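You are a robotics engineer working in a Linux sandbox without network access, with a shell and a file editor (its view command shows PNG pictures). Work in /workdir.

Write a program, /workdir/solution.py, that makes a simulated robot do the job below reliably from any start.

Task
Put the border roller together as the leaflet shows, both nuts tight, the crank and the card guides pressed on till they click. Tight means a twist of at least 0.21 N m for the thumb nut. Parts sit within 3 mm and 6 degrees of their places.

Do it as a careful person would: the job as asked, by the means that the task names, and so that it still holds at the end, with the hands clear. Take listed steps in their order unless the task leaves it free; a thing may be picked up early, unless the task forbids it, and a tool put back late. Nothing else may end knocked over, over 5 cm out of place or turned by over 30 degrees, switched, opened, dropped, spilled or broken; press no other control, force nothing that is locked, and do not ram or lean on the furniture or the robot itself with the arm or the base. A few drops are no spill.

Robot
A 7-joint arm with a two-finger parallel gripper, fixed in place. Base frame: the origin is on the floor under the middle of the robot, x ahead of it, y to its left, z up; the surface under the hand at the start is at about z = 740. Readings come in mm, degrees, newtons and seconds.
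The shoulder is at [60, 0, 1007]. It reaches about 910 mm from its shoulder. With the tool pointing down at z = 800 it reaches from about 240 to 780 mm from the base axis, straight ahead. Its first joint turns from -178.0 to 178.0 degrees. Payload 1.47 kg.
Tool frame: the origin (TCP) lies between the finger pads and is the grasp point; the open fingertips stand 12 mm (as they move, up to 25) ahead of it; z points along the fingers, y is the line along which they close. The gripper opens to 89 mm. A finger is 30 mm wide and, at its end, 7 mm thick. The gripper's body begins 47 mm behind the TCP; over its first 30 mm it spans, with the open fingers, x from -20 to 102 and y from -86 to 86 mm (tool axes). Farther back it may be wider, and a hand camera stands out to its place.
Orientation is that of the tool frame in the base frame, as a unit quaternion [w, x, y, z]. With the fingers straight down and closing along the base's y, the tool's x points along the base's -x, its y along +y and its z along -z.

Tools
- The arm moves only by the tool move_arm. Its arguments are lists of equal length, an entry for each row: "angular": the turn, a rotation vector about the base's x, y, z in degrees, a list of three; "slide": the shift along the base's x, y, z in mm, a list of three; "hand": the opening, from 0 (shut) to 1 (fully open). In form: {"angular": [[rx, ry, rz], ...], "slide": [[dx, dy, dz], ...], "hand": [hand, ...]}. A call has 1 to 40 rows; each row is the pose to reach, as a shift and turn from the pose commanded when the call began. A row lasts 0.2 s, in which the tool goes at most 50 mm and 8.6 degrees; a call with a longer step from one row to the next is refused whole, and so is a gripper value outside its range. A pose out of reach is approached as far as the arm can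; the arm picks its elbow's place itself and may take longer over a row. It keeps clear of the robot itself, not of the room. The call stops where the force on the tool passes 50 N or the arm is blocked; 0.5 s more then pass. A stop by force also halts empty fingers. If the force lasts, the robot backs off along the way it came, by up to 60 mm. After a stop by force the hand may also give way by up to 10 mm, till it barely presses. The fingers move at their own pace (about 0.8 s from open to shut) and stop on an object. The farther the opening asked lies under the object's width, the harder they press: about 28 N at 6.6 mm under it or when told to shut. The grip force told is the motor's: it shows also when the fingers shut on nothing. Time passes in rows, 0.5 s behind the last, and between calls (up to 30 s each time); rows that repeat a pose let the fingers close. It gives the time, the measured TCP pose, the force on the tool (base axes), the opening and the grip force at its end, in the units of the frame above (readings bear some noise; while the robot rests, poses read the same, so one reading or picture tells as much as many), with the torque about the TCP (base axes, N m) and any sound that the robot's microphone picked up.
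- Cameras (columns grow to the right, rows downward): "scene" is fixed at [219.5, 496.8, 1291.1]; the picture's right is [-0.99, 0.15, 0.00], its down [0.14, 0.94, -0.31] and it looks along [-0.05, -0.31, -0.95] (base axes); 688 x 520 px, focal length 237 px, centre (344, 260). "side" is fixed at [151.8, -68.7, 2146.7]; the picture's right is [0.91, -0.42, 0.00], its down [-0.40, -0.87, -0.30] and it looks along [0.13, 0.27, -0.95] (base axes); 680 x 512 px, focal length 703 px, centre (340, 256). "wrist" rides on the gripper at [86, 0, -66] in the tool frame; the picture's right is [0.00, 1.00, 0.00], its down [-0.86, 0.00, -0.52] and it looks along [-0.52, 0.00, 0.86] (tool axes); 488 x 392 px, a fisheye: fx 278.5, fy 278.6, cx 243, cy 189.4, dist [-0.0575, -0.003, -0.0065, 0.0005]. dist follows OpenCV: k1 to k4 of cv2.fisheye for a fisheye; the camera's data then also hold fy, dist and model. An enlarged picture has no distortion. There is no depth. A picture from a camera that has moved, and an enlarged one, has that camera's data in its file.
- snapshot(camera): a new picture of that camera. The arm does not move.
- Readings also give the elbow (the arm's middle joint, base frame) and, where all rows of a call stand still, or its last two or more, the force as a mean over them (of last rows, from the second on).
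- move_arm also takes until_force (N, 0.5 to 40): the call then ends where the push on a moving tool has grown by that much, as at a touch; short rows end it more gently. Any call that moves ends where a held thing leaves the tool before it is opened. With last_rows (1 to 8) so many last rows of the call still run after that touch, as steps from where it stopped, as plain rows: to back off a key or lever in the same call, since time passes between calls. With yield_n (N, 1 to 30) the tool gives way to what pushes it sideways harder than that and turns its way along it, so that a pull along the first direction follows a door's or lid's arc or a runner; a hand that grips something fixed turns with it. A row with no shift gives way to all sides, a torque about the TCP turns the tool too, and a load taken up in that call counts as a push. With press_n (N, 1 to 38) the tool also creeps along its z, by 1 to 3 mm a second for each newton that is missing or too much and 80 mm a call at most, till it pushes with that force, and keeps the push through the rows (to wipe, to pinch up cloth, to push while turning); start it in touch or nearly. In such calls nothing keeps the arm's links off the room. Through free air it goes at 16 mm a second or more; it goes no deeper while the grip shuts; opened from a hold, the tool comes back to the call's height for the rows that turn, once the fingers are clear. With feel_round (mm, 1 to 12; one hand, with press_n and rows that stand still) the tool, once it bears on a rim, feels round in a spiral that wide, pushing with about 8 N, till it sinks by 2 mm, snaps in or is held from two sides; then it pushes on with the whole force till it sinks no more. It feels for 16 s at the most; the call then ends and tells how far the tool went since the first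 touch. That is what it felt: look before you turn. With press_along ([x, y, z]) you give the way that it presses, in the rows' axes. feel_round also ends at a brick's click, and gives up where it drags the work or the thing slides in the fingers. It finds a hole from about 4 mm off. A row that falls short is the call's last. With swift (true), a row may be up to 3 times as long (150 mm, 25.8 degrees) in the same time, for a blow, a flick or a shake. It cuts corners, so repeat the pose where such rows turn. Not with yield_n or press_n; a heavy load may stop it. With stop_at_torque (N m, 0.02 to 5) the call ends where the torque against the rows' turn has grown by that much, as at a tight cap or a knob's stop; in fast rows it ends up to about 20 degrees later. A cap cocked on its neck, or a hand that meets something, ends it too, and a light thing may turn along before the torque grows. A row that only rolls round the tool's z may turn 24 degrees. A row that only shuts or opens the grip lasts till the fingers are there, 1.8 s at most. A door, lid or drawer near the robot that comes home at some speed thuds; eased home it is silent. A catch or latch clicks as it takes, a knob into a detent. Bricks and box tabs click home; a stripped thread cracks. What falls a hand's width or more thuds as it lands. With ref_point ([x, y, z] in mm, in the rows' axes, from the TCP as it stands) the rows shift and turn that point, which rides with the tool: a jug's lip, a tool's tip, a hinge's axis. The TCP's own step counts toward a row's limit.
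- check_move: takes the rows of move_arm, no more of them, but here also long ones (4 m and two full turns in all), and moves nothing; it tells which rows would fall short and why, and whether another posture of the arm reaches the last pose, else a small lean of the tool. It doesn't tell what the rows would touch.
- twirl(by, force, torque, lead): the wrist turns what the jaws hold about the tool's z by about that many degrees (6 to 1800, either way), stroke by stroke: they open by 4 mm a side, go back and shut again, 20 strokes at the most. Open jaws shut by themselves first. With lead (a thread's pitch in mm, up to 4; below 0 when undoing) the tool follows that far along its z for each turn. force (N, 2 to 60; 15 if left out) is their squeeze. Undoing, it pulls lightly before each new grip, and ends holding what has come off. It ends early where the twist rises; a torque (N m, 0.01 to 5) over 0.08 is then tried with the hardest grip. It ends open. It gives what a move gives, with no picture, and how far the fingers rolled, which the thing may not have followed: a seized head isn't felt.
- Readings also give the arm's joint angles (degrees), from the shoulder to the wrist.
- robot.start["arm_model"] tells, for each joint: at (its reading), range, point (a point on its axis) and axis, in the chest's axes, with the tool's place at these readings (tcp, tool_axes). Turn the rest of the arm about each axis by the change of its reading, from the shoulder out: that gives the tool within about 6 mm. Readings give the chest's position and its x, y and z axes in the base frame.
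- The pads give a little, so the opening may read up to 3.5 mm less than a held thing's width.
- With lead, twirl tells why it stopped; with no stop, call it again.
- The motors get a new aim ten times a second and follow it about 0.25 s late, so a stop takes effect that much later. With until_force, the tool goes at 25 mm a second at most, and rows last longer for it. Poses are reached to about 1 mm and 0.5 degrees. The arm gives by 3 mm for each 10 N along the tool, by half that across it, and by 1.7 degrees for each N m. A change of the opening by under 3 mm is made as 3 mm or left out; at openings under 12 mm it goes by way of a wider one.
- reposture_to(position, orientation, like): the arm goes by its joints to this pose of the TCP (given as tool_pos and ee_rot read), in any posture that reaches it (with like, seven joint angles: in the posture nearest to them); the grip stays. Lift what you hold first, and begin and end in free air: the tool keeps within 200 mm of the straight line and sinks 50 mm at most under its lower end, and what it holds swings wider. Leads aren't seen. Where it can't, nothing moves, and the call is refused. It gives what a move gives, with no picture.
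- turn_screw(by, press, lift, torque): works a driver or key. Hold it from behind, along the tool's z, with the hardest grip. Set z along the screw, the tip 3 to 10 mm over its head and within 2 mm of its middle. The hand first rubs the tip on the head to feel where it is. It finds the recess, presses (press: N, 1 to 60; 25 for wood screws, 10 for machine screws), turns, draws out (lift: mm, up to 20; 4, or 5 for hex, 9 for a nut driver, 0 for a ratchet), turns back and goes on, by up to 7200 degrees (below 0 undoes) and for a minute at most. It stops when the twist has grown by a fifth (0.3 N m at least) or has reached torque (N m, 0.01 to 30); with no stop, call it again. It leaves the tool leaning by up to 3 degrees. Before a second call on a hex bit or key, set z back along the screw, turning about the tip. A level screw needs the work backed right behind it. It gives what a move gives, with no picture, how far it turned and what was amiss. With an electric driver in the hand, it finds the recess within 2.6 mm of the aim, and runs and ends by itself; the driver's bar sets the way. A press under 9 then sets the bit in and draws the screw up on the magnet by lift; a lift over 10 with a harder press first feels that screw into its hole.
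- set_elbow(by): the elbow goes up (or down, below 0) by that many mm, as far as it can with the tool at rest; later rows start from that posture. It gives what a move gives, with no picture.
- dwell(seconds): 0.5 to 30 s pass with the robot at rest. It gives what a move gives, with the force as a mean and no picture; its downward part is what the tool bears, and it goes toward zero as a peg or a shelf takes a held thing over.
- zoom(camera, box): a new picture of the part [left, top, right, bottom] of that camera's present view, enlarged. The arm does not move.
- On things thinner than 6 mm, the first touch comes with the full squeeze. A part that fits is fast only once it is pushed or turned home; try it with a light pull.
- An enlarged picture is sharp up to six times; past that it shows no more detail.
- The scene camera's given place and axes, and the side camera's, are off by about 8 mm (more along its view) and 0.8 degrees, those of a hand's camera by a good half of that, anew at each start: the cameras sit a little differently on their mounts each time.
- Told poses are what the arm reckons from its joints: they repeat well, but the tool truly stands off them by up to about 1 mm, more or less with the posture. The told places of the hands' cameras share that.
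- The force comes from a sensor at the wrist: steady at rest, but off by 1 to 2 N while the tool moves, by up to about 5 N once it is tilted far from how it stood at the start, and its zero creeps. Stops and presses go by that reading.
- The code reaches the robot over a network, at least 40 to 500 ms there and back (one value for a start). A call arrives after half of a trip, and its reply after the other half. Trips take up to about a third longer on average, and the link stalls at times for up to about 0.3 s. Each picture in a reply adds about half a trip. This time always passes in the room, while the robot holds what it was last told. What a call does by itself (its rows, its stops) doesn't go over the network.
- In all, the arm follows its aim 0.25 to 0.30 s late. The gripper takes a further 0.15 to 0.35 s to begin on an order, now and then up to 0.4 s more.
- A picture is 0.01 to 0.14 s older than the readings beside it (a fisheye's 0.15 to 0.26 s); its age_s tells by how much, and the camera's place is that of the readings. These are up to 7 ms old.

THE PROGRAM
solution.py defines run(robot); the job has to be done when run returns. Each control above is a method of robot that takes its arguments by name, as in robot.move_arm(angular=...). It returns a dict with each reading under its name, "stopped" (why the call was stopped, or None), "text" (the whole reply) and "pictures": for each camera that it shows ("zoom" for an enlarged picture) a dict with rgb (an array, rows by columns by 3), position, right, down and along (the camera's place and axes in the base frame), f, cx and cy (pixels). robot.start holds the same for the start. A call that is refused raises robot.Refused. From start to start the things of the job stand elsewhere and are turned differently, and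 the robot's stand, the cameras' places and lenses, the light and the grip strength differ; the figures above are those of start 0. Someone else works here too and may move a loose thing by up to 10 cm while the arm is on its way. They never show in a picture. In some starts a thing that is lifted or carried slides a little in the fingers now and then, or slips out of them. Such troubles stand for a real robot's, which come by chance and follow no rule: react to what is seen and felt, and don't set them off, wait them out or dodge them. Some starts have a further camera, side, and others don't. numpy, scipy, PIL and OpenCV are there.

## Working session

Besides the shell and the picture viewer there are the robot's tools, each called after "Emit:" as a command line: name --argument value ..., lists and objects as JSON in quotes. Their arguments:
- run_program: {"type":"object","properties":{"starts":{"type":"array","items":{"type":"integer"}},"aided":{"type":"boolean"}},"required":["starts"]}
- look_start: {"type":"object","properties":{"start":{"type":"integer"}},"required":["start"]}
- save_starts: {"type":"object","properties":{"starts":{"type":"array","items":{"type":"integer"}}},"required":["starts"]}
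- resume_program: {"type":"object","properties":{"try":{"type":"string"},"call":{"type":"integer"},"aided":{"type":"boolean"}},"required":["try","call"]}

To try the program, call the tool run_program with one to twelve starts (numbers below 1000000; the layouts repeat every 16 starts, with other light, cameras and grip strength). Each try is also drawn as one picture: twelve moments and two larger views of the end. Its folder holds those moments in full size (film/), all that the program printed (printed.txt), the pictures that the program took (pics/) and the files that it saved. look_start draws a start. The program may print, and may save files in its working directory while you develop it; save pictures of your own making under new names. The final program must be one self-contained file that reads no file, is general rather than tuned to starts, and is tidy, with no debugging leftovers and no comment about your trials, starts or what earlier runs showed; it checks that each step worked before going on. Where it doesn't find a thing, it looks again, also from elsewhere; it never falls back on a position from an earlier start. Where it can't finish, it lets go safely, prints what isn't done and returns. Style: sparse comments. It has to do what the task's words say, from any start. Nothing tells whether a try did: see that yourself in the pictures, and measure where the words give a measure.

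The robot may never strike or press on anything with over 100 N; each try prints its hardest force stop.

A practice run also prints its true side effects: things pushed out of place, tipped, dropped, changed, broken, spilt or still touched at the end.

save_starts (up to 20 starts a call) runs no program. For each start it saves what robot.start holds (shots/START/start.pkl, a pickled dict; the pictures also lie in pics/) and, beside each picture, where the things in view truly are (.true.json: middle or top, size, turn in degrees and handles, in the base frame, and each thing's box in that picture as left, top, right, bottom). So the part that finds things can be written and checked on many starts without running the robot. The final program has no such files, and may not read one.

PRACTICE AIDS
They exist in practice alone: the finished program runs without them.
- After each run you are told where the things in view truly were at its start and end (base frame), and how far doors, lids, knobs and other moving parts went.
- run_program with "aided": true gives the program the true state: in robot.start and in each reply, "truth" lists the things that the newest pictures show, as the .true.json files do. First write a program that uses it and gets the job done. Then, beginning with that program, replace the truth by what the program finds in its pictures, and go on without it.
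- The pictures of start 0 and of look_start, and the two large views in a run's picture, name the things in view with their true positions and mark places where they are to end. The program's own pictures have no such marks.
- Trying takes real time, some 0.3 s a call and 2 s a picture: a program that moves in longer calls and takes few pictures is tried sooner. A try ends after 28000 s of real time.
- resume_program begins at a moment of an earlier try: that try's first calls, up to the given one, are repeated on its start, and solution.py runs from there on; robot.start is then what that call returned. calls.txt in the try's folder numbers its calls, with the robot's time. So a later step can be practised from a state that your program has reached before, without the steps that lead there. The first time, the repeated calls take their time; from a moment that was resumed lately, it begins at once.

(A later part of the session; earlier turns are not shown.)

```bash
cd /workdir/dev && cat p3_vis.py p4_find.py
```

```text
# ---------------------------------------------------------------- pictures

def contrast(change):
    """The strength of a change in tones; one of colour counts more than one of brightness."""
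    grey = change.mean(-1, keepdims=True)
    return np.sqrt(grey[..., 0] ** 2 + 3 * ((change - grey) ** 2).sum(-1))


class View:
    """A picture with its camera. `frame` is the camera's pose: x right, y down, z along."""

    def __init__(self, picture, tool=None, width=0.0):
        self.rgb = np.asarray(picture['rgb'])
        self.f = np.array([picture['f'], picture.get('fy', picture['f'])], float)
        self.c = np.array([picture['cx'], picture['cy']], float)
        self.dist = np.array(picture['dist'], float) if picture.get('model') == 'fisheye' else None
        if self.dist is None:
            self.c -= 0.5
        axes = np.column_stack([picture[k] for k in ('right', 'down', 'along')])
        self.frame = self.told = pose(picture['position'], Rotation.from_matrix(axes).as_matrix())
        self.tool, self.screens = tool, [] if tool is None else [(hand(width, False), tool)]
        self.size = np.array(self.rgb.shape[1::-1])
        self.tones = cv2.GaussianBlur(np.log(self.rgb.astype(np.float32) + 25), (0, 0), 0.9)
        self.grain = np.median(contrast(np.gradient(self.tones[::4], axis=1)) * np.exp(self.tones[::4].mean(2)))

    def mounted(self, mount):
        """The camera's pose, given its place in the tool and the turn of its axes from the told ones."""
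        R = self.tool[:3, :3]
        return pose(apply(self.tool, mount[:3]), rot(R @ mount[3:], 1) @ self.told[:3, :3])

    def pixels(self, points):
        """The pixels of points given in the camera's axes."""
        if self.dist is None:
            return points[..., :2] / np.maximum(points[..., 2:], 1e-3) * self.f + self.c
        r = np.maximum(np.hypot(points[..., 0], points[..., 1]), 1e-9)
        t = np.minimum(np.arctan2(r, points[..., 2]), 1.45)
        bent = t * np.polyval([*self.dist[::-1], 1], t * t)
        return points[..., :2] * (bent / r)[..., None] * self.f + self.c

    def project(self, points):
        return self.pixels(apply(inv(self.frame), points))

    def rays(self, pixels):
        q = (np.asarray(pixels, float) - self.c) / self.f
        if self.dist is None:
            return unit(np.concatenate([q, np.ones_like(q[..., :1])], -1)) @ self.frame[:3, :3].T
        bent = np.maximum(np.linalg.norm(q, axis=-1, keepdims=True), 1e-9)
        t = bent
        for _ in range(8):
            t = np.minimum(bent / np.polyval([*self.dist[::-1], 1], t * t), 1.45)
        return np.concatenate([q / bent * np.sin(t), np.cos(t)], -1) @ self.frame[:3, :3].T

    def onto(self, pixels, height):
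        d, eye = self.rays(pixels), self.frame[:3, 3]
        return eye + d * ((height - eye[2]) / np.minimum(d[..., 2:], -1e-3))

    def shows(self, pixels, margin=2):
        return ((pixels >= margin) & (pixels < self.size - 1 - margin)).all(-1)

    def sample(self, image, pixels):
        q = pixels.astype(np.float32)
        return cv2.remap(image, q[..., 0], q[..., 1], cv2.INTER_LINEAR, borderMode=cv2.BORDER_REPLICATE)

    def blocked(self, points, screens, slack=0.3):
        hidden = np.zeros(len(points), bool)
        for shape, T in [*self.screens, *screens]:
            K = inv(T)
            hidden |= shape.hides(apply(K, self.frame[:3, 3]), apply(K, points), slack)
        return hidden


class Edges:
    """A shape's edges in one view, each matched with the likeliest edge in the picture."""

    def __init__(self, view, shape, T, span, screens=()):
        M = inv(view.frame) @ T
        eye = inv(M)[:3, 3]
        self.view, self.scale = view, np.linalg.norm(shape.vertices - eye, axis=1).mean() / view.f[0]
        edges, t = shape.outline(eye, np.clip(4 * self.scale, 0.7, shape.radius / 8))
        a, b = (shape.vertices[shape.ends[edges, k]] for k in (0, 1))
        points = a + (b - a) * t[:, None]
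        px = view.pixels(apply(M, points))
        keep = view.shows(px, 4) & (apply(M, points)[:, 2] > 20)
        own = shape.drawn[edges]
        keep[keep] = ~np.where(own[keep], shape.hides(eye, points[keep] + 1.5 * shape.left[edges[keep]]),
                               shape.hides(eye, points[keep]))
        keep[keep] = ~view.blocked(apply(T, points[keep]), screens)
        self.edges, self.t, self.points, px = edges[keep], t[keep], points[keep], px[keep]
        self.count = len(px)
        if not self.count:
            return
        ahead = unit(view.pixels(apply(M, self.points + 0.1 * unit(b - a)[keep])) - px)
        self.normal = ahead[:, ::-1] * [1, -1]
        n = int(np.clip(span / self.scale, 3, 70)) + 1
        s = np.arange(-n, n + 1)
        line = px[:, None] + s[:, None] * self.normal[:, None]
        profile = sum(view.sample(view.tones, line + k * ahead[:, None]) for k in (-2, 0, 2)) / 3
        power = contrast(np.gradient(profile, axis=1))
        peak = (power[:, 1:-1] >= power[:, :-2]) & (power[:, 1:-1] > power[:, 2:])
        merit = peak * np.minimum(power[:, 1:-1], 0.12) ** 0.8 * np.exp(-1.2 * (s[1:-1] / n) ** 2)
        k, rows = merit.argmax(1) + 1, np.arange(len(px))
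        before, best, after = power[rows, k - 1], power[rows, k], power[rows, k + 1]
        shift = s[k] + np.clip(0.5 * (before - after) / np.minimum(before - 2 * best + after, -1e-9), -1, 1)
        self.target = px + shift[:, None] * self.normal
        noise = 2 * view.grain * np.exp(-profile[rows, k].mean(1))
        self.trust = np.clip((best - np.maximum(noise, 0.008)) / 0.025, 0, 1) * peak[rows, k - 1]

    def errors(self, T, frame=None):
        """How far (mm, across the line of sight) each edge stands off its match."""
        M = inv(self.view.frame if frame is None else frame) @ T
        return ((self.view.pixels(apply(M, self.points)) - self.target) * self.normal).sum(1) * self.scale


def fit(views, shape, T, loose, span=4.0, screens=(), axes=None):
    """Refine a pose on the pictures' edges; returns it with the share of its edges that were found in place.

    `loose` is how far it may be off along and about `axes` (those of the room at its middle if left out).
    """
    first = pose(apply(T, shape.middle)) if axes is None else axes
    A, K, loose, share = first, inv(first) @ T, np.array(loose, float), 0.0
    for span in np.geomspace(span, 0.6, int(3 * np.log(span / 0.6)) + 2):
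        found = [e for e in (Edges(v, shape, A @ K, span, screens) for v in views) if e.count]
        if sum(e.count for e in found) < 15:
            return T, 0.0
        trust = np.concatenate([e.trust for e in found])
        grain = np.concatenate([np.full(e.count, e.scale) for e in found])
        width = np.maximum(0.35 * span, 0.7 * grain)

        def errors(P):
            return np.concatenate([e.errors(P @ K) for e in found])

        r = errors(A)
        J = np.column_stack([(errors(A @ step(d)) - r) * 100 for d in np.eye(6) / 100])
        d, before = np.zeros(6), offset(first, A)
        for _ in range(6):
            w = trust / (1 + ((r + J @ d) / width) ** 2) ** 2 / (6 * width ** 2)
            d = -np.linalg.solve((J.T * w) @ J + np.diag(loose ** -2), (J.T * w) @ r + before / loose ** 2)
        A = A @ step(d)
        share = float(np.mean((np.abs(errors(A)) < np.maximum(0.4, 0.8 * grain)) & (trust > 0.1)))
    return A @ K, share


def search(views, shape, T, loose, span, screens=()):
    """Like fit, from several places round the pose until one suits well."""
    best = (T, 0.0)
    for shift in [0 * Z, *ring(span, 0, n=6)]:
        best = max(best, fit(views, shape, shifted(T, shift), loose, span, screens), key=lambda f: f[1])
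        if best[1] > 0.78:
            break
    return best


def stub_contrast(views, T):
    """How clearly a rod shows beyond a roller's journal at +x; 1 is the dividing line."""
    seen = []
    for view in views:
        across = unit(np.cross(T[:3, 0], T[:3, 3] - view.frame[:3, 3]))
        grid = apply(T, np.outer(np.linspace(68, 79, 12), X))[:, None] + np.outer(np.linspace(-5.5, 5.5, 23), across)
        pixels = view.project(grid)
        if view.shows(pixels).all() and view.blocked(grid.reshape(-1, 3), [(PLAIN.shape, T)]).mean() < 0.1:
            seen.append(np.abs(np.diff(np.median(view.sample(view.tones, pixels), axis=0), axis=0)).sum())
    return min(seen, default=1.0)


def stub_first(views, T):
    """The dotted roller's pose, turned so that its +x end is the one with the stub for the crank."""
    return max((T, T @ turn(Z, 180)), key=lambda T: stub_contrast(views, T))


def fit_part(views, kind, T, loose, span, screens=()):
    shape = PLAIN.shape if kind is DOTTED else kind.shape
    T, share = fit(views, shape, T, loose, span, screens)
    for moves in kind.lookalikes():
        others = [fit(views, shape, kind.tidy(T) @ move, loose, span, screens) for move in moves[1:]]
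        T, share = max([(T, share)] + others, key=lambda f: f[1])
    return stub_first(views, T) if kind is DOTTED else T, share


def colour_share(view, kind, T, screens, grey):
    """How much of a part's place shows its colour, in a light in which the mat looks `grey`."""
    points = apply(T, kind.coloured.skin)
    pixels = view.project(points)
    pixels = pixels[view.shows(pixels) & ~view.blocked(points, [*screens, (kind.shape, T)])]
    if len(pixels) < 8:
        return 0.0
    rgb = view.sample(cv2.GaussianBlur(view.rgb.astype(np.float32), (0, 0), 1.5), pixels[None])
    h, s, v = cv2.cvtColor(rgb * grey.mean() / grey, cv2.COLOR_RGB2HSV)[0].T
    hue = dict(red=0, yellow=48, teal=182, purple=290).get(kind.colour.split()[0])
    if hue is None:
        return float(np.mean(s * v < 0.22 * v + 8))
    return float(np.mean((np.abs(wrap(h - hue)) < (24 if hue < 90 else 42)) & (s > (0.25 if hue < 90 else 0.08))))


def fit_leaflet(views, T):
    """The leaflet's pose, brought up to the line where the mat meets its white foot."""
    x, y, found = np.arange(-180.0, 181, 6), np.arange(-24.0, 25), []
    grid = apply(T, np.dstack([*np.meshgrid(x, y), np.zeros((len(y), len(x)))]))
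    for view in views:
        pixels = view.project(grid)
        total = np.cumsum(view.sample(view.tones, pixels).mean(-1), axis=0)
        rise = (total[8:] - 2 * total[4:-4] + total[:-8]) / 4
        usable = view.shows(pixels).all(0) & (rise.max(0) > 0.25)
        found += zip(x[usable], y[4 + rise.argmax(0)][usable] + 0.5)
    if len(found) < 30:
        return T
    x, y = np.transpose(found)
    slope, shift = least_squares(lambda p: p[0] * x + p[1] - y, [0, np.median(y)], loss='cauchy').x
    return T @ pose(shift * Y, rot(Z, np.degrees(slope)))


def calibrate(views, poses, mount, floor=None):
    """The hand camera's mounting and the base's pose, from views in which the base was fitted one by one."""
    found = [Edges(view, BASE.shape, T, 0.8) for view, T in zip(views, poses)]

    def errors(x):
        T = poses[0] @ step(x[6:])
        edges = [e.errors(T, e.view.mounted(mount + x[:6])) * e.trust for e in found]
        level = [] if floor is None else np.tile([T[2, 3] - floor, 80 * T[2, 0], 80 * T[2, 1]], 200)
        return np.concatenate(edges + [x[:6] / [30, 30, 30, 3, 3, 3], level])

    x = least_squares(errors, np.zeros(12), loss='soft_l1', f_scale=0.3).x
    return mount + x[:6], poses[0] @ step(x[6:]), float(np.median(np.abs(errors(x))))
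def disc(radius):
    return cv2.getStructuringElement(cv2.MORPH_ELLIPSE, (2 * radius + 1,) * 2)


def closed(mask, radius):
    return cv2.morphologyEx(mask.astype(np.uint8), cv2.MORPH_CLOSE, disc(radius))


def mat_grey(pixels):
    """The colour of the mat: the darkest grey that is widespread."""
    pixels = pixels[np.ptp(pixels, axis=1) < 0.36 * pixels.max(1)]
    level = np.log(pixels.mean(1))
    for middle in np.arange(3.4, 5.5, 0.04):
        if np.sum(np.abs(level - middle) < 0.15) > 0.2 * len(level):
            return np.median(pixels[np.abs(level - middle - 0.15) < 0.3], axis=0)
    return np.full(3, 100, np.float32)


def colour_masks(smooth, seen, grey):
    """Sort pixels by their colour against the mat's."""
    h, s, v = cv2.split(cv2.cvtColor(smooth / grey, cv2.COLOR_RGB2HSV))
    lit = v > 0.22
    dy, dx = np.gradient(np.log(smooth.mean(2) + 25))
    (yy, xy), xx = np.gradient(dy), np.gradient(dx, axis=1)
    spots = np.clip((xx + yy) / 2 - np.hypot((xx - yy) / 2, xy) - 0.002, 0, 0.006) * ((s < 0.3) & (v > 0.4))
    spots = cv2.GaussianBlur(spots, (0, 0), 4)
    pits = cv2.GaussianBlur(v, (0, 0), 1.5)
    pits = (pits < 0.62 * cv2.morphologyEx(pits, cv2.MORPH_CLOSE, disc(7))).astype(np.uint8)
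    plain = cv2.erode((((s < 0.25) | ~lit) & (v < 1.6)).astype(np.uint8), disc(8))
    _, _, stats, centres = cv2.connectedComponentsWithStats(pits)
    knobs = np.zeros_like(pits)
    for (_, _, w, d, area), (x, y) in zip(stats[1:], centres[1:].round().astype(int)):
        if area > 20 and max(w, d) < 15 and plain[y, x]:
            cv2.circle(knobs, (x, y), 16, 1, -1)
    yellow = lit & (h > 33.5) & (h < 70) & (s > np.where(smooth.max(2) > 235, 0.24, 0.42))
    white, black = (s < 0.17) & (v > 1.55), (v < 0.58) & ((s < 0.25) | ~lit)
    masks = {
        'seen': seen,
        'knob': knobs > 0,
        'purple': lit & (h > 258) & (h < 322) & (s > 0.22),
        'lilac': lit & (h > 255) & (h < 335) & (s > np.where(v > 1.2, 0.07, 0.16)),
        'red': lit & ((h < 15) | (h > 352)) & (s > 0.55),
        'teal': lit & (h > 160) & (h < 210) & (s > 0.3),
        'aqua': lit & (h > 150) & (h < 215) & (s > np.where(v > 1.2, 0.12, 0.22)),
        'yellow': yellow,
        'brass': closed(yellow, 6),
        'wood': lit & (h > 12) & (h < 33.5) & (s > 0.35),
        'white': white,
        'ivory': closed(white, 5),
        'chalk': white & (np.hypot(dx, dy) < 0.008),
        'black': black,
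        'soot': closed(black, 4),
        'mat': (s < 0.17) & (v > 0.55) & (v < 1.38),
        'dotted': cv2.erode(spots, disc(3)) > max(4e-4, 3 * np.median(np.r_[spots[seen], 0]))}
    return {name: (mask & seen).astype(np.uint8) for name, mask in masks.items()}


class Chart:
    """A view redrawn on a level plane just over the floor, one pixel to the mm, and sorted by colour."""

    def __init__(self, view, floor, screens=()):
        self.view, self.floor, self.screens, self.height = view, floor, screens, floor + 10
        self.eye = view.frame[:3, 3]
        middle = view.onto(view.c, self.height)[:2]
        spread = view.onto(np.array(list(product((0, 0.5, 1), repeat=2))) * view.size, self.height)[:, :2]
        self.corner = np.maximum(spread.min(0), middle - 500).round()
        size = ((np.minimum(spread.max(0), middle + 500) - self.corner) // 4 * 4 + 4).astype(int)
        grid = self.place(np.dstack(np.meshgrid(np.arange(size[0]), np.arange(size[1]))))
        pixels, coarse = view.project(grid), grid[2::4, 2::4]
        hidden = view.blocked(coarse.reshape(-1, 3), screens).reshape(coarse.shape[:2]).astype(np.uint8)
        self.seen = view.shows(pixels) & (cv2.dilate(hidden, disc(1)).repeat(4, 0).repeat(4, 1) == 0)
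        grain = np.linalg.norm([*middle, self.height] - self.eye) / view.f[0]
        self.rgb = view.sample(cv2.GaussianBlur(view.rgb.astype(np.float32), (0, 0), 0.4 / grain), pixels)
        smooth = cv2.GaussianBlur(self.rgb, (0, 0), 1.0)
        self.grey = mat_grey(smooth[self.seen][::7] + 1)
        self.masks = colour_masks(smooth, self.seen, self.grey)

    def place(self, cells):
        return np.concatenate([cells + self.corner, np.full((*np.shape(cells)[:-1], 1), self.height)], -1)

    def cells(self, points):
        d = points - self.eye
        return self.eye[:2] + d[..., :2] * (self.height - self.eye[2]) / np.minimum(d[..., 2:], -1) - self.corner

    def shadow(self, shape, T, corner=(0, 0), size=None, depth=np.inf):
        """The pixels that a shape covers, or those of its corners that lie within a depth from its top."""
        mask = np.zeros(self.seen.shape if size is None else (size, size), np.uint8)
        lowest = apply(T, shape.vertices)[:, 2].max() - depth
        for solid in shape.solids:
            points = apply(T, solid)
            cells = self.cells(points[points[:, 2] > lowest]) - corner
            if len(cells):
                cv2.fillConvexPoly(mask, cv2.convexHull((cells * 16).astype(np.int32)), 1, shift=4)
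        return mask

    def room(self, colour, points):
        """How far a colour reaches round each of these points."""
        room = cv2.distanceTransform(np.pad(closed(self.masks[colour], 2), 1), cv2.DIST_L2, 3)
        cells = (self.cells(points).round().astype(int) + 1).clip(0, np.array(room.shape[::-1]) - 1)
        return room[cells[:, 1], cells[:, 0]]

    def showing(self, colours, points):
        """Which points lie on a line of sight that shows one of these colours."""
        mask = np.pad(closed(np.any([self.masks[colour] for colour in colours], axis=0), 2), 1)
        cells = (self.cells(points).round().astype(int) + 1).clip(0, np.array(mask.shape[::-1]) - 1)
        return mask[cells[..., 1], cells[..., 0]]

    def erase(self, colours, shape, T):
        for colour in colours:
            self.masks[colour] &= 1 - cv2.dilate(self.shadow(shape, T), disc(1))

    def holds(self, thing):
        """Whether all of a thing's place is in view."""
        cells = self.cells(apply(thing.T, thing.kind.shape.vertices)).round().astype(int)
        return ((cells >= 0) & (cells < self.seen.shape[::-1])).all() and self.seen[cells[:, 1], cells[:, 0]].all()

    def guesses(self, kind, signed, blob):
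        """Poses at rest whose outline suits a blob of colour, best first."""
        x, y, w, h = blob
        centre, half = np.array([x + w // 2, y + h // 2]), int(1.5 * kind.coloured.radius) + 10
        margin = half + 8
        window = np.pad(signed, margin + 1)[y:y + h + 2 * margin, x:x + w + 2 * margin]
        found, stride = [], 6 if kind.coloured.radius > 40 else 12
        for rest, R in enumerate(kind.rests):
            round_from_above = kind.spin is not None and abs(R[2] @ kind.spin) > 0.9
            for yaw in range(0, 1 if round_from_above else 180 if len(kind.twins) > 1 and not rest else 360, stride):
                T = kind.lying(rot(Z, yaw) @ R, [*(centre + self.corner), self.floor])
                T = shifted(T, [*(centre - self.cells(apply(T, kind.coloured.middle))), 0])
                inside = self.shadow(kind.coloured, T, centre - half, 2 * half + 1)
                rim = cv2.dilate(inside, disc(5)) - cv2.dilate(inside, disc(1))
                if kind is FEED and rest in (1, 2):  # in the shade, white is as grey as the mat
                    inside = self.shadow(kind.coloured, T, centre - half, 2 * half + 1, 12)
                stencil = (inside / max(inside.sum(), 1) - rim / max(rim.sum(), 1)).astype(np.float32) / 2
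                _, score, _, at = cv2.minMaxLoc(cv2.matchTemplate(window, stencil, cv2.TM_CCORR))
                shift = np.add(at, (x, y)) - 9 - centre
                shift = shift * (self.eye[2] - apply(T, kind.coloured.middle)[2]) / (self.eye[2] - self.height)
                found.append((score, rest, yaw, shifted(T, [*shift, 0])))
        found.sort(key=lambda g: -g[0] - 0.12 * (g[1] == 0))
        best = [next(guess for guess in found if guess[1] == 0)]
        for guess in found:
            if guess[0] > found[0][0] - 0.15 and all(
                    other[1] != guess[1] or abs(wrap(other[2] - guess[2])) > 40 for other in best):
                best.append(guess)
        return [(score, T) for score, _, _, T in best if score > 0.4][:6]

    def blobs(self, kind, mask):
        """Patches of colour, with their holes filled, that are of about this kind's size."""
        sizes = np.sort(kind.coloured.high - kind.coloured.low)
        (least, most), mask = np.array([0.15 if kind is FEED else 0.35, 21]) * sizes[0] * sizes[2], closed(mask, 1)
        outlines = cv2.findContours(mask, cv2.RETR_EXTERNAL, cv2.CHAIN_APPROX_SIMPLE)[0]
        if kind is BASE:
            outlines = [cv2.convexHull(outline) for outline in outlines]
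        for outline in outlines:
            if cv2.contourArea(outline) < most:
                cv2.drawContours(mask, [outline], 0, 1, -1)
        _, labels, stats, _ = cv2.connectedComponentsWithStats(cv2.morphologyEx(mask, cv2.MORPH_OPEN, disc(1)))
        return [labels == i for i in 1 + np.flatnonzero((stats[1:, 4] > least) & (stats[1:, 4] < most))]

    def find(self, kind, least=0.25):
        """The things of a kind that lie in view."""
        things, blobs = [], []
        for colour in kind.colour.split():
            blobs += [(blob, blob) for blob in self.blobs(kind, self.masks[colour])
                      if all((blob & other).sum() < 0.88 * (blob | other).sum() for other, _ in blobs)]
        while blobs:
            (blob, whole), fits = blobs.pop(), []
            signed = np.where(blob, 1, np.where(whole, 0.3, np.where(self.seen, -1, -0.2))).astype(np.float32)
            around = (cv2.dilate(whole.astype(np.uint8), disc(14)) > 0) & ~whole
            lifts = [0] + [CRADLE] * (kind in (PLAIN, DOTTED)) + [-MAT] * int(self.masks['mat'][around].mean() < 0.5)
            for (score, T), lift in product(self.guesses(kind, signed, cv2.boundingRect(blob.astype(np.uint8))), lifts):
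                ray = kind.middle(T) - self.eye
                T, share = fit([self.view], kind.shape, shifted(T, ray * lift / ray[2]), LYING, 5, self.screens)
                fits.append((share * score * (0.9 if kind.rest_of(T)[0] else 1), share, T))
            merit, share, T = max(fits, key=lambda f: f[0], default=(0, 0, None))
            if merit > 0.15 and kind.lookalikes():
                T, better = fit_part([self.view], kind, T, LYING, 4, self.screens)
                merit *= better / share
            if merit > least:
                things.append(Thing(kind, T, merit))
                rest = blob & (cv2.dilate(self.shadow(kind.shape, T), disc(3)) == 0)
                if rest.sum() < 0.9 * blob.sum():
                    blobs += [(part, whole) for part in self.blobs(kind, rest.astype(np.uint8))]
        return things

    def find_leaflet(self, origin, toward):
        """The leaflet's pose, from its white foot on the mat."""
        contrast = np.pad((self.masks['white'].astype(np.float32) - self.masks['mat'])[1:-1, 1:-1], 1)
        stencil = np.full((14, 122), -1, np.float32)
        stencil[7:, 8:-8] = 1
        grid = np.dstack([*np.meshgrid(np.arange(-520.0, 520, 4), np.arange(300.0, 900, 4)), np.zeros((150, 260))])
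        found = []
        for yaw in np.arange(-50, 51, 1.5) + toward - 90:
            T = pose([*origin[:2], self.floor], rot(Z, yaw))
            match = cv2.matchTemplate(self.view.sample(contrast, self.cells(apply(T, grid))), stencil, cv2.TM_CCORR)
            _, score, _, (i, j) = cv2.minMaxLoc(match)
            found.append((score / stencil.size, T @ pose(grid[j + 7, i + 61] - 2 * (X + Y))))
        score, T = max(found, key=lambda f: f[0])
        return T if score > 0.5 else None



def tumbled(charts, kind, centre, radius, obstacles):
    """Poses, at any tilt, that put a part where the charts agree on its colour; the likeliest first."""
    pitch, anchor = max(2.5, kind.coloured.radius / 13), kind.coloured.balls[0][0]
    span = np.arange(-radius, radius, pitch)
    grid = centre + np.stack(np.meshgrid(span, span, np.arange(0, 130, pitch), indexing='ij'), -1)
    votes = np.pad(np.mean([chart.showing(kind.colour.split(), grid) for chart in charts], axis=0), 30)
    places = np.argwhere(votes > 0.6)
    places = places[np.argsort(-uniform_filter(votes, 3)[tuple(places.T)])[:1500]]
    if not len(places):
        return []
    skin, strides = kind.coloured.skin, np.array(votes.strides) // votes.itemsize
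    skin, found = skin[np.linspace(0, len(skin) - 1, 60).astype(int)] - anchor, []
    for i, yaw in product(range(64), range(0, 360, 24)):
        R = rot(Z, yaw) @ rot(Y, np.degrees(np.arccos((i + 0.5) / 32 - 1))) @ rot(Z, 137.5 * i)
        score = votes.ravel()[(places @ strides)[:, None] + (skin @ R.T / pitch).round().astype(int) @ strides].mean(1)
        found.append((score.max(), pose(grid[tuple(places[score.argmax()] - 30)] - R @ anchor, R)))
    best = []
    for _, T in sorted(found, key=lambda f: -f[0]):
        if len(best) < (300 if kind is CRANK else 100) and kind.bottom(T) > centre[2] - 12 and (
                T[2, 2] > -0.1 or kind not in (PADS, TOP)) and not buried(kind, T, obstacles, 0.5) and all(
                (np.array(kind.miss(T, other)) > (8, 14)).any() for other in best):
            best.append(T)
    return best


def best_fits(views, kind, starts, screens):
    """Fits from many rough poses, and from round the better ones again; the best first."""
    fits = []
    for _ in range(3):
        fits += [fit(views, kind.shape, T, (6, 6, 6, 15, 15, 15), 6, screens) for T in starts]
        fits.sort(key=lambda f: -f[1])
        starts = [about(kind.middle(T), rot(axis, 14 * side)) @ T if turning else shifted(T, 7 * side * axis)
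                  for T, _ in fits[:4] for axis, side, turning in product(T[:3, :3].T, SIDES, (0, 1))]
    return fits


def buried(kind, T, obstacles, core):
    """Whether the core of a part, at that share of its size, runs into something."""
    return touching(kind.middle(T) * (1 - core) + apply(T, kind.shape.skin) * core, obstacles, -2)
```

```bash
cd /workdir/dev && cat p5_arm.py p6_bench.py
```

```text
# ---------------------------------------------------------------- the arm

DOWN = np.diag([-1.0, 1.0, -1.0])
FULL_WIDTH = 88.7


def turns(axes, radians):
    """Rotation matrices about one axis for many angles."""
    K = np.cross(np.eye(3), axes)
    s, c = np.sin(radians)[:, None, None], np.cos(radians)[:, None, None]
    return np.eye(3) + s * K + (1 - c) * (K @ K)


class Kinematics:
    def __init__(self, start):
        model = start['arm_model']
        chest = pose(start['chest position'], np.array(start['chest axes'], float).T)
        self.at, self.range = np.array(model['at']), np.array(model['range'])
        self.points, self.axes = apply(chest, model['point']), unit(np.array(model['axis']) @ chest[:3, :3].T)
        self.tool = tool_pose(start)
        self.shoulder = self.points[0]

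    def forward(self, q):
        """Tool poses, joint places and joint axes for rows of joint angles."""
        T = np.tile(np.eye(4), (len(q), 1, 1))
        points, axes = np.empty((2, len(q), 7, 3))
        for i in range(7):
            points[:, i] = T[:, :3, :3] @ self.points[i] + T[:, :3, 3]
            axes[:, i] = T[:, :3, :3] @ self.axes[i]
            link = np.tile(np.eye(4), (len(q), 1, 1))
            link[:, :3, :3] = turns(self.axes[i], np.radians(q[:, i] - self.at[i]))
            link[:, :3, 3] = self.points[i] - link[:, :3, :3] @ self.points[i]
            T = T @ link
        return T @ self.tool, points, axes

    def solve(self, goals, like=None):
        """Elbow-up joint angles for tool poses, and whether each pose is reached."""
        goals = np.asarray(goals)
        if like is None:
            wrist = goals[:, :3, 3] - 200 * goals[:, :3, 2] - self.shoulder
            q = np.tile([0.0, 20, 0, 95, 0, 75, 0], (len(goals), 1))
            q[:, 0] = np.degrees(np.arctan2(wrist[:, 1], wrist[:, 0]))
            D = self.forward(q)[0][:, :3, :3].transpose(0, 2, 1) @ goals[:, :3, :3]
            q[:, 6] = np.degrees(np.arctan2(D[:, 1, 0] - D[:, 0, 1], D[:, 0, 0] + D[:, 1, 1]))
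        else:
            q = np.tile(np.asarray(like, float), (len(goals), 1))
        low, high = self.range[:, 0] + 4, self.range[:, 1] - 4
        low[3] = 32
        for k in range(45):
            q = np.clip(q, low, high)
            T, points, axes = self.forward(q)
            spin = Rotation.from_matrix(goals[:, :3, :3] @ T[:, :3, :3].transpose(0, 2, 1)).as_rotvec()
            error = np.c_[(goals[:, :3, 3] - T[:, :3, 3]) / 300, spin]
            J = np.concatenate([np.cross(axes, T[:, None, :3, 3] - points) / 300, axes], 2).transpose(0, 2, 1)
            for _ in range(2):
                inverse = J.transpose(0, 2, 1) @ np.linalg.inv(J @ J.transpose(0, 2, 1) + 2e-3 * np.eye(6))
                pull = np.zeros_like(q)
                pull[:, 2] = -0.4 * np.radians(q[:, 2]) * (k < 25)
                dq = pull + (inverse @ (error - (J @ pull[..., None])[..., 0])[..., None])[..., 0]
                J = J * ~(((q <= low) & (dq < 0)) | ((q >= high) & (dq > 0)))[:, None]
            q = q + np.degrees(dq) * np.minimum(1, 0.4 / np.abs(dq).max(1, keepdims=True).clip(1e-9))
        return np.clip(q, low, high), np.abs(error).max(1) < 0.003


def tool_pose(reading):
    w, x, y, z = reading['ee_rot']
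    return pose(reading['tool_pos'], Rotation.from_quat([x, y, z, w]).as_matrix())


class Mishap(Exception):
    """Something went otherwise than planned; the step is taken up again from a fresh look."""


class Stuck(Exception):
    """The job cannot go on."""


class Arm:
    def __init__(self, robot):
        self.robot, self.reading, self.kin = robot, robot.start, Kinematics(robot.start)
        self.opening, self.gripped, self.sounds = 1.0, None, []
        self.lens = View(robot.start['pictures']['wrist'])
        self.camera = inv(self.T) @ self.lens.told
        self.mount = np.r_[self.camera[:3, 3], 0, 0, 0]

    @property
    def T(self):
        return tool_pose(self.reading)

    @property
    def width(self):
        return self.reading['width']

    @property
    def force(self):
        return np.array(self.reading['contact_force'])

    @property
    def joints(self):
        return np.array(self.reading['joint angles'])

    def call(self, control, **arguments):
        self.reading = getattr(self.robot, control)(**arguments)
        self.sounds += str(self.reading.get('heard') or '').replace(',', ' ').split()
        if self.gripped and self.width < self.gripped - min(6, self.gripped / 2):
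            self.gripped = None
            raise Mishap('the part slipped out of the fingers')
        return self.reading['stopped']

    def rows(self, poses, **options):
        T = self.T
        return self.call('move_arm', slide=[(P[:3, 3] - T[:3, 3]).tolist() for P in poses],
                         angular=[rotvec(P[:3, :3] @ T[:3, :3].T).tolist() for P in poses],
                         hand=[self.opening] * len(poses), **options)

    def line(self, goal, pace=30.0, **options):
        """Straight to a pose at `pace` mm a row; returns why it stopped short, if it did."""
        far, turned = apart(self.T, goal)
        n = int(np.clip(np.ceil(max(far / pace, turned / 7)), 1, 38))
        return self.rows([between(self.T, goal, min(i / n, 1)) for i in range(1, n + (1 if options else 3))], **options)

    def go(self, goal, pace=30.0):
        for _ in range(2):
            stopped = self.line(goal, pace)
            if stopped:
                raise Mishap(f'the arm was stopped ({stopped})')
            if reach(self.T, goal) < 5:
                return
        raise Mishap('the arm does not get there')

    def settle(self, goal):
        """As near to a pose as the motors' steps of 1 mm and half a degree allow."""
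        for _ in range(3):
            T = self.T
            shift, turned = goal[:3, 3] - T[:3, 3], rotvec(goal[:3, :3] @ T[:3, :3].T)
            if np.abs(shift).max() < 0.58 and np.abs(turned).max() < 0.33:
                break
            self.go(pose(T[:3, 3] + shift.round(), rot((2 * turned).round() / 2, 1) @ T[:3, :3]))

    def feel(self, shift, force, pace=5.0):
        """Shift the tool until something is touched; returns whether it was."""
        return bool(self.line(shifted(self.T, shift), pace, until_force=force))

    def rise(self, by):
        if by > 1:
            self.line(shifted(self.T, by * Z), 15)

    def jaws(self, width):
        before, self.gripped, self.opening = self.opening, None, min(1.0, width / FULL_WIDTH)
        if self.opening != before:
            self.rows([self.T] * 2)

    def grip(self, width):
        """Shut the fingers; returns whether they hold something of that width."""
        self.jaws(0)
        if -4.5 < self.width - width < 1.5:
            self.gripped = self.width
        return self.gripped is not None

    def swing_to(self, goal, q):
        """By the joints, in short stretches so that the path is the one that was checked."""
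        start = self.joints
        n = int(np.ceil(max(abs(q[0] - start[0]) / 45, np.abs(q - start).max() / 100, 1)))
        for i in range(1, n + 1):
            like = start + (q - start) * i / n
            P = goal if i == n else self.kin.forward(like[None])[0][0]
            x, y, z, w = Rotation.from_matrix(P[:3, :3]).as_quat()
            try:
                stopped = self.call('reposture_to', position=P[:3, 3].tolist(), orientation=[w, x, y, z], like=like.tolist())
            except self.robot.Refused:
                path = start + (q - start) * np.linspace(i - 1, i, 21)[1:, None] / n
                stopped = self.rows(list(self.kin.forward(path)[0]))
            if stopped:
                raise Mishap(f'the arm was stopped on its way ({stopped})')

    def aim(self, point, distance, yaw, elevation):
        """The tool pose from which the hand camera looks at a point."""
        R = rot(Z, yaw) @ rot(Y, elevation - 90 + angle(self.camera[:3, 2], Z)) @ DOWN
        return pose(point - R @ (self.mount[:3] + distance * self.camera[:3, 2]), R)

    def view(self, box=None):
        if box is None:
            picture = self.robot.snapshot(camera='wrist')['pictures']['wrist']
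        else:
            picture = self.robot.zoom(camera='wrist', box=[round(float(v)) for v in box])['pictures']['zoom']
        view = View(picture, self.T, self.width)
        view.frame = view.mounted(self.mount)
        return view

    def view_of(self, points, margin):
        """An enlarged picture of those points that the hand does not hide."""
        local = apply(inv(self.T @ pose(self.mount[:3], self.camera[:3, :3])), points)
        pixels = self.lens.pixels(local).clip(0, self.lens.size * [1, 0.8])
        half = np.ptp(pixels, axis=0).max() / 2 + margin * self.lens.f[0] / np.linalg.norm(local, axis=1).mean()
        half = round(np.clip(half, 42, 135))
        middle = np.clip((pixels.min(0) + pixels.max(0)) / 2, half, self.lens.size - half).round()
        return self.view([*(middle - half), *(middle + half)])
# ---------------------------------------------------------------- the bench: what lies where, and free ways

WIDE = (118, 50, 368, 300)
ROUNDS = ([(-270, -250), (-270, -40), (0, -90), (270, -40), (270, -250), (0, -290)],
          [(440, -280), (420, 0), (140, -60), (140, -260), (-140, -260), (-140, -60), (-420, 0), (-440, -280)])


class Bench:
    def __init__(self, robot):
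        self.arm = Arm(robot)
        self.floor, self.base, self.leaflet = 740 + MAT, None, None
        self.things, self.clutter, self.mounted, self.charts = [], [], [], []
        self.held, self.held_width, self.held_rest = None, 0.0, 0
        self.doubts, self.barred, self.searches, self.balked, self.lost_at = [], [], 0, False, None

    def fixed(self):
        items = [(kind.shape, self.base @ T) for kind, T in self.mounted]
        return items + [(shape, T) for shape, T in ((BASE.shape, self.base), (LEAFLET, self.leaflet)) if T is not None]

    def in_hand(self):
        return [(self.held.kind.shape, self.arm.T @ self.held.T)] if self.held else []

    def obstacles(self, but=None, clutter=True):
        things = [(thing.kind.shape, thing.T) for thing in self.things if thing is not but and thing.sure]
        return things + self.fixed() + self.clutter * clutter

    def clear(self, T, width, margin, obstacles, load=None, floor=None):
        """Whether the hand, and what it holds, keeps a margin from the floor and the obstacles."""
        points = apply(T, hand(width).skin)
        if points[:, 2].min() < (self.floor + margin if floor is None else floor):
            return False
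        if load is not None:
            points = np.vstack([points, apply(T @ load.T, load.kind.shape.skin)])
        return not touching(points, obstacles, margin)

    def postures(self, poses):
        """Joint angles for tool poses, and how awkward each is (infinite if out of the question)."""
        kin = self.arm.kin
        q, reached = kin.solve(poses)
        room = np.minimum(q - kin.range[:, 0], kin.range[:, 1] - q).min(1)
        cost = np.abs(q[:, 2]) / 20 + np.maximum(0, 30 - room) / 6 + np.maximum(0, -15 - q[:, 1]) / 6
        cost += np.maximum(0, 50 - q[:, 3]) / 6
        for i, joints in enumerate(kin.forward(q)[1]):
            links = np.vstack([np.linspace(joints[3], joints[5], 8), np.linspace(joints[5], apply(poses[i], -200 * Z), 3)])
            if not reached[i] or room[i] < 7 or links[:, 2].min() < self.floor + 90 or not self.roomy(links):
                cost[i] = np.inf
        return q, cost

    def easiest(self, poses, lifts, allowed, extra=0.0):
        """Of tool poses, the one of least cost that is reachable and allowed at all these heights over it."""
        if not len(poses):
            return None, np.inf
        lifted = [[shifted(T, lift * Z) for lift in lifts] for T in poses]
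        cost = self.postures([T for row in lifted for T in (row[0], row[-1])])[1].reshape(-1, 2).max(1) + extra
        for i in np.argsort(cost):
            if np.isfinite(cost[i]) and all(allowed(T) for T in lifted[i]):
                return poses[i], cost[i]
        return None, np.inf

    def roomy(self, links):
        if self.leaflet is None:
            return True
        local = apply(inv(self.leaflet), links)
        return np.abs(local[:, 0]).max() < 500 and not LEAFLET.touches(local, 65)

    def travel(self, goal, opening=None):
        """To a tool pose by a way that is clear of all that is known."""
        arm, obstacles = self.arm, self.obstacles()
        if opening is not None:
            arm.jaws(opening)
        width, start = arm.width, arm.T

        def free(path, margin):
            return all(self.clear(P, width, margin, obstacles, self.held) for P in path)

        def straight(A, B):
            far, turned = apart(A, B)
            n = int(max(far / 12, turned / 4)) + 1
            return free([between(A, B, i / n) for i in range(1, n)], 2)

        def via(T, height, radius):
            out = (T[:3, 3] - arm.kin.shoulder) * [1, 1, 0]
            inward = np.clip(np.linalg.norm(out), 300, radius) - np.linalg.norm(out)
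            return shifted(T, unit(out) * inward + Z * max(0, self.floor + height - T[2, 3]))

        q, cost = self.postures([goal])
        if not np.isfinite(cost[0]):
            raise Mishap('a pose is out of reach')
        if np.abs(q[0] - arm.joints).max() < 25 and straight(start, goal):
            return arm.go(goal)
        for height, radius in ((0, 900), (110, 700), (160, 680), (160, 560), (220, 500), (300, 440)):
            A, B = (via(T, height, radius) if height else T for T in (start, goal))
            ((qa,), reached), ((qb,), cost) = arm.kin.solve([A], arm.joints), self.postures([B])
            if not (np.isfinite(cost[0]) and (reached[0] or not height) and straight(start, A) and straight(B, goal)):
                continue
            n = int(np.abs((qb - qa) * [3, 3, 2, 2, 1, 1, 1]).max() / 8) + 2
            if free(arm.kin.forward(np.linspace(qa, qb, n))[0], 15):
                if reach(A, start) > 1:
                    arm.go(A)
                arm.swing_to(B, qb)
                return arm.go(goal)
        raise Mishap('there is no free way')

    def vantage(self, point, distance, yaw, elevation):
        """The reachable pose nearest to the one asked for from which the camera looks at a point."""
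        options = list(product((0, 30, -30, 60, -60, 100, -100, 140, -140, 180), (0, 15, -15, 30, -30), (0, 80)))
        options = [o for o in options if 35 <= elevation + o[1] <= 110]
        obstacles = self.obstacles()
        poses = [self.arm.aim(point, distance + d, yaw + y, elevation + e) for y, e, d in options]
        T, _ = self.easiest(poses, (0,), lambda T: self.clear(T, FULL_WIDTH, 18, obstacles, self.held),
                            [abs(y) / 30 + abs(e) / 10 + d / 25 for y, e, d in options])
        if T is None:
            raise Mishap('a place cannot be looked at')
        return T

    def bearing(self, point):
        return heading(point - self.arm.kin.shoulder)

    def overlook(self, point, distance=400):
        self.travel(self.vantage(point, distance, self.bearing(point) + 180, 95))

    def find_base(self):
        """Look down on the bench, first where the fixed camera shows purple, until the base is seen."""
        arm = self.arm
        scene = View(arm.robot.start['pictures']['scene'])
        h, s, v = cv2.split(cv2.cvtColor(cv2.GaussianBlur(scene.rgb, (0, 0), 1).astype(np.float32), cv2.COLOR_RGB2HSV))
        purple = np.argwhere((h > 258) & (h < 330) & (s > 0.25) & (v > 25))[:, ::-1]
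        first = self.bearing(np.median(scene.onto(purple, self.floor), axis=0) if len(purple) > 50 else arm.T[:3, 3])
        for aside, out in ((0, 490), (0, 580), (25, 530), (-25, 530), (55, 490), (-55, 490)):
            point = np.r_[arm.kin.shoulder[:2], self.floor] + rot(Z, first + aside) @ [out, 0, 0]
            self.overlook(point)
            chart = Chart(arm.view(), self.floor)
            bases = [base for base in chart.find(BASE) if base.merit > 0.35]
            self.leaflet = chart.find_leaflet(arm.kin.shoulder, first + aside)
            if bases and self.leaflet is not None:
                T = max(bases, key=lambda base: base.merit).T
                x, y, _ = apply(inv(self.leaflet), T[:3, 3])
                if abs(x) < 350 and -420 < y < -50:
                    self.base = T
                    return chart.view
        raise Mishap('the base is not to be seen')

    def gauge(self, views, span, floor=None):
        """Bring the camera's mounting, the base's pose and the views' frames up to what the views show of the base."""
        fits = [search([view], BASE.shape, self.base, (10, 10, 6, 1, 1, 3), span) for view in views]
        good = [(view, T) for view, (T, share) in zip(views, fits) if share > 0.55]
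        if len(good) < 4:
            raise Mishap('the base was not seen well')
        mount, T, error = calibrate(*zip(*good), self.arm.mount, floor)
        log('cal', [round(f[1], 2) for f in fits], mount, T[:3, 3], error)
        if error > 0.45:
            raise Mishap('the views of the base do not agree')
        self.arm.mount, self.base = mount, T
        for view in views:
            view.frame = view.mounted(mount)

    def calibrate(self, attempt):
        """Find the base and measure it, with the camera's mounting, from near and far; returns the far views."""
        arm, near, first = self.arm, [], self.find_base()
        for yaw, elevation in ((180, 90), (110, 52), (40, 70), (250, 52), (320, 75), (200, 60)):
            middle = apply(self.base, 35 * Z)
            self.travel(self.vantage(middle, 270, self.bearing(middle) + yaw + 15 * attempt, elevation))
            near.append(arm.view_of(apply(self.base, BASE.shape.vertices), 12))
        self.gauge(near, 12)
        floor, far = self.touch_deck() - DECK, self.pass_over(0)
        self.gauge(near + far, 5, floor)
        first.frame = first.mounted(arm.mount)
        leaflet = Chart(first, floor).find_leaflet(arm.kin.shoulder, heading(self.leaflet[:, 1]))
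        self.leaflet = self.leaflet if leaflet is None else leaflet
        T = max((fit(near, BASE.shape, self.base @ turn(Z, yaw), (1, 1, 1, 0.2, 0.2, 0.5), 1.5) for yaw in (0, 180)),
                key=lambda f: f[1])[0]
        self.floor, self.base = floor, pose([*T[:2, 3], floor], rot(Z, heading(T[:, 0])))
        return far

    def touch_deck(self):
        """The height of the base's top, felt with the shut fingers."""
        arm, frame = self.arm, pose(self.base[:3, 3], rot(Z, heading(self.base[:, 0])))
        poses = [frame @ grip_pose((0, i * 62, DECK + 8), j * X, -Z, 0, 0) for i in SIDES for j in SIDES]
        above, _ = self.easiest(poses, (0, 60, 110), lambda T: self.clear(T, 0, 4, self.obstacles()))
        if above is None:
            raise Mishap('the base is out of reach')
        self.travel(shifted(above, 110 * Z))
        arm.jaws(0)
        arm.go(shifted(above, 25 * Z))
        if not arm.feel(-50 * Z, 2, 1.5):
            raise Mishap('the base was not felt')
        height = arm.T[2, 3] - finger_reach(0)
        arm.rise(110)
        arm.jaws(FULL_WIDTH)
        return height

    def check_base(self, span=3.0):
        """Measure the base from where the arm stands; returns whether it is about where it was."""
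        view = self.arm.view_of(apply(self.base, BASE.shape.vertices), 5)
        loose = (span, span, 0.1, 0.03, 0.03, span / 3)

        def measure(T, span):
            screens = [(kind.shape, T @ place) for kind, place in self.mounted] + self.in_hand()
            return fit([view], BASE.shape, T, loose, span, screens)

        T, share = measure(self.base, span)
        if share < 0.75:
            parts = [apply(place, solid) for kind, place in self.mounted for solid in kind.shape.solids]
            whole = Shape(BASE.shape.solids + parts, BASE.shape.lines)
            starts = [T] + [self.base @ pose(shift) for far in (4, 8, 13, 19) for shift in ring(far, 0, n=8)]
            moved, other = max((fit([view], whole, P, loose, 3, self.in_hand()) for P in starts), key=lambda f: f[1])
            if other > 0.45 and (share < 0.5 or reach(moved, T) > 2):
                T, share = max(measure(moved, 1.5), (moved, min(other, 0.5)), key=lambda f: f[1])
        log('base', round(share, 2), offset(self.base, T))
        note(BASE, [view], T, 'base')
        if share > 0.45:
            self.base = pose([*T[:2, 3], self.floor], rot(Z, heading(T[:, 0])))
        return share > 0.45

    def refind_base(self):
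        """Look down on the base, and for it if it was moved."""
        for aside in (0, 60, -60):
            self.travel(self.vantage(apply(self.base, 20 * Z), 370, self.bearing(self.base[:3, 3]) + 180 + aside, 85))
            if self.check_base(5):
                return
            was = self.base
            for base in Chart(self.arm.view(), self.floor, self.in_hand()).find(BASE):
                T = min((base.T @ turn(Z, yaw) for yaw in (0, 180)), key=lambda T: apart(T, was)[1])
                self.base = pose([*T[:2, 3], self.floor], rot(Z, heading(T[:, 0])))
                if self.check_base(10) and self.check_base():
                    return
            self.base = was
        raise Mishap('the base is not to be seen')

    def pass_over(self, attempt):
        """Views of the whole bench, from other places at each attempt."""
        views = []
        self.arm.jaws(FULL_WIDTH)
        for place in ROUNDS[attempt % 2]:
            self.overlook(apply(self.leaflet, [*place, 0]), 380 - 25 * (attempt % 3))
            views.append(self.arm.view(WIDE))
        return views

    def survey(self, views):
        """List afresh the loose parts that views of the whole bench show."""
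        self.leaflet, self.things, self.clutter, found = fit_leaflet(views, self.leaflet), [], [], []
        self.charts = [Chart(view, self.floor, self.fixed()) for view in views]
        for chart in self.charts:
            found += self.detect(chart)
            self.note_clutter(chart)
        self.take_stock(found)

    def shows_colour(self, view, kind, T):
        return colour_share(view, kind, T, self.fixed(), np.median([chart.grey for chart in self.charts], axis=0))

    def wanted(self, kind):
        return KIT[kind] - sum(mounted is kind for mounted, _ in self.mounted)

    def detect(self, chart, kinds=KIT):
        return [thing for kind in kinds if self.wanted(kind) for thing in chart.find(kind)]

    def take_stock(self, found):
        """Add the best of overlapping finds to the list of things."""
        for thing in sorted(found, key=lambda thing: -thing.merit * thing.kind.shape.radius ** 0.3):
            others = [(other.kind.shape, other.T) for other in self.things]
            core = (thing.middle + 3 * apply(thing.T, thing.kind.shape.skin)) / 4
            if not touching(core, others, 0) and self.within_reach(thing.middle):
                thing.sure = sum(other.kind is thing.kind for other in self.things) < self.wanted(thing.kind)
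                self.things.append(thing)

    def within_reach(self, point):
        return 170 < np.linalg.norm((point - self.arm.kin.shoulder)[:2]) < 950

    def note_clutter(self, chart):
        """Wooden things, the roller cradle among them, are obstacles."""
        wood = closed(cv2.morphologyEx(chart.masks['wood'], cv2.MORPH_OPEN, disc(2)), 8)
        for contour in cv2.findContours(wood, cv2.RETR_EXTERNAL, cv2.CHAIN_APPROX_SIMPLE)[0]:
            frame = cv2.minAreaRect(contour)
            if 20 < min(frame[1]) and max(frame[1]) < 170 and cv2.contourArea(contour) > 900:
                corners = chart.place(cv2.approxPolyDP(cv2.convexHull(contour), 1, True)[:, 0])
                height = 28 if min(frame[1]) > 60 else 13
                self.clutter.append((Shape([np.vstack([corners - 10 * Z, corners + (height - 10) * Z])]), np.eye(4)))


def touching(points, obstacles, margin):
    for shape, T in obstacles:
        near = points[((points - apply(T, shape.middle)) ** 2).sum(1) < (shape.radius + margin) ** 2]
        if len(near) and shape.touches(apply(inv(T), near), margin):
            return True
    return False
```

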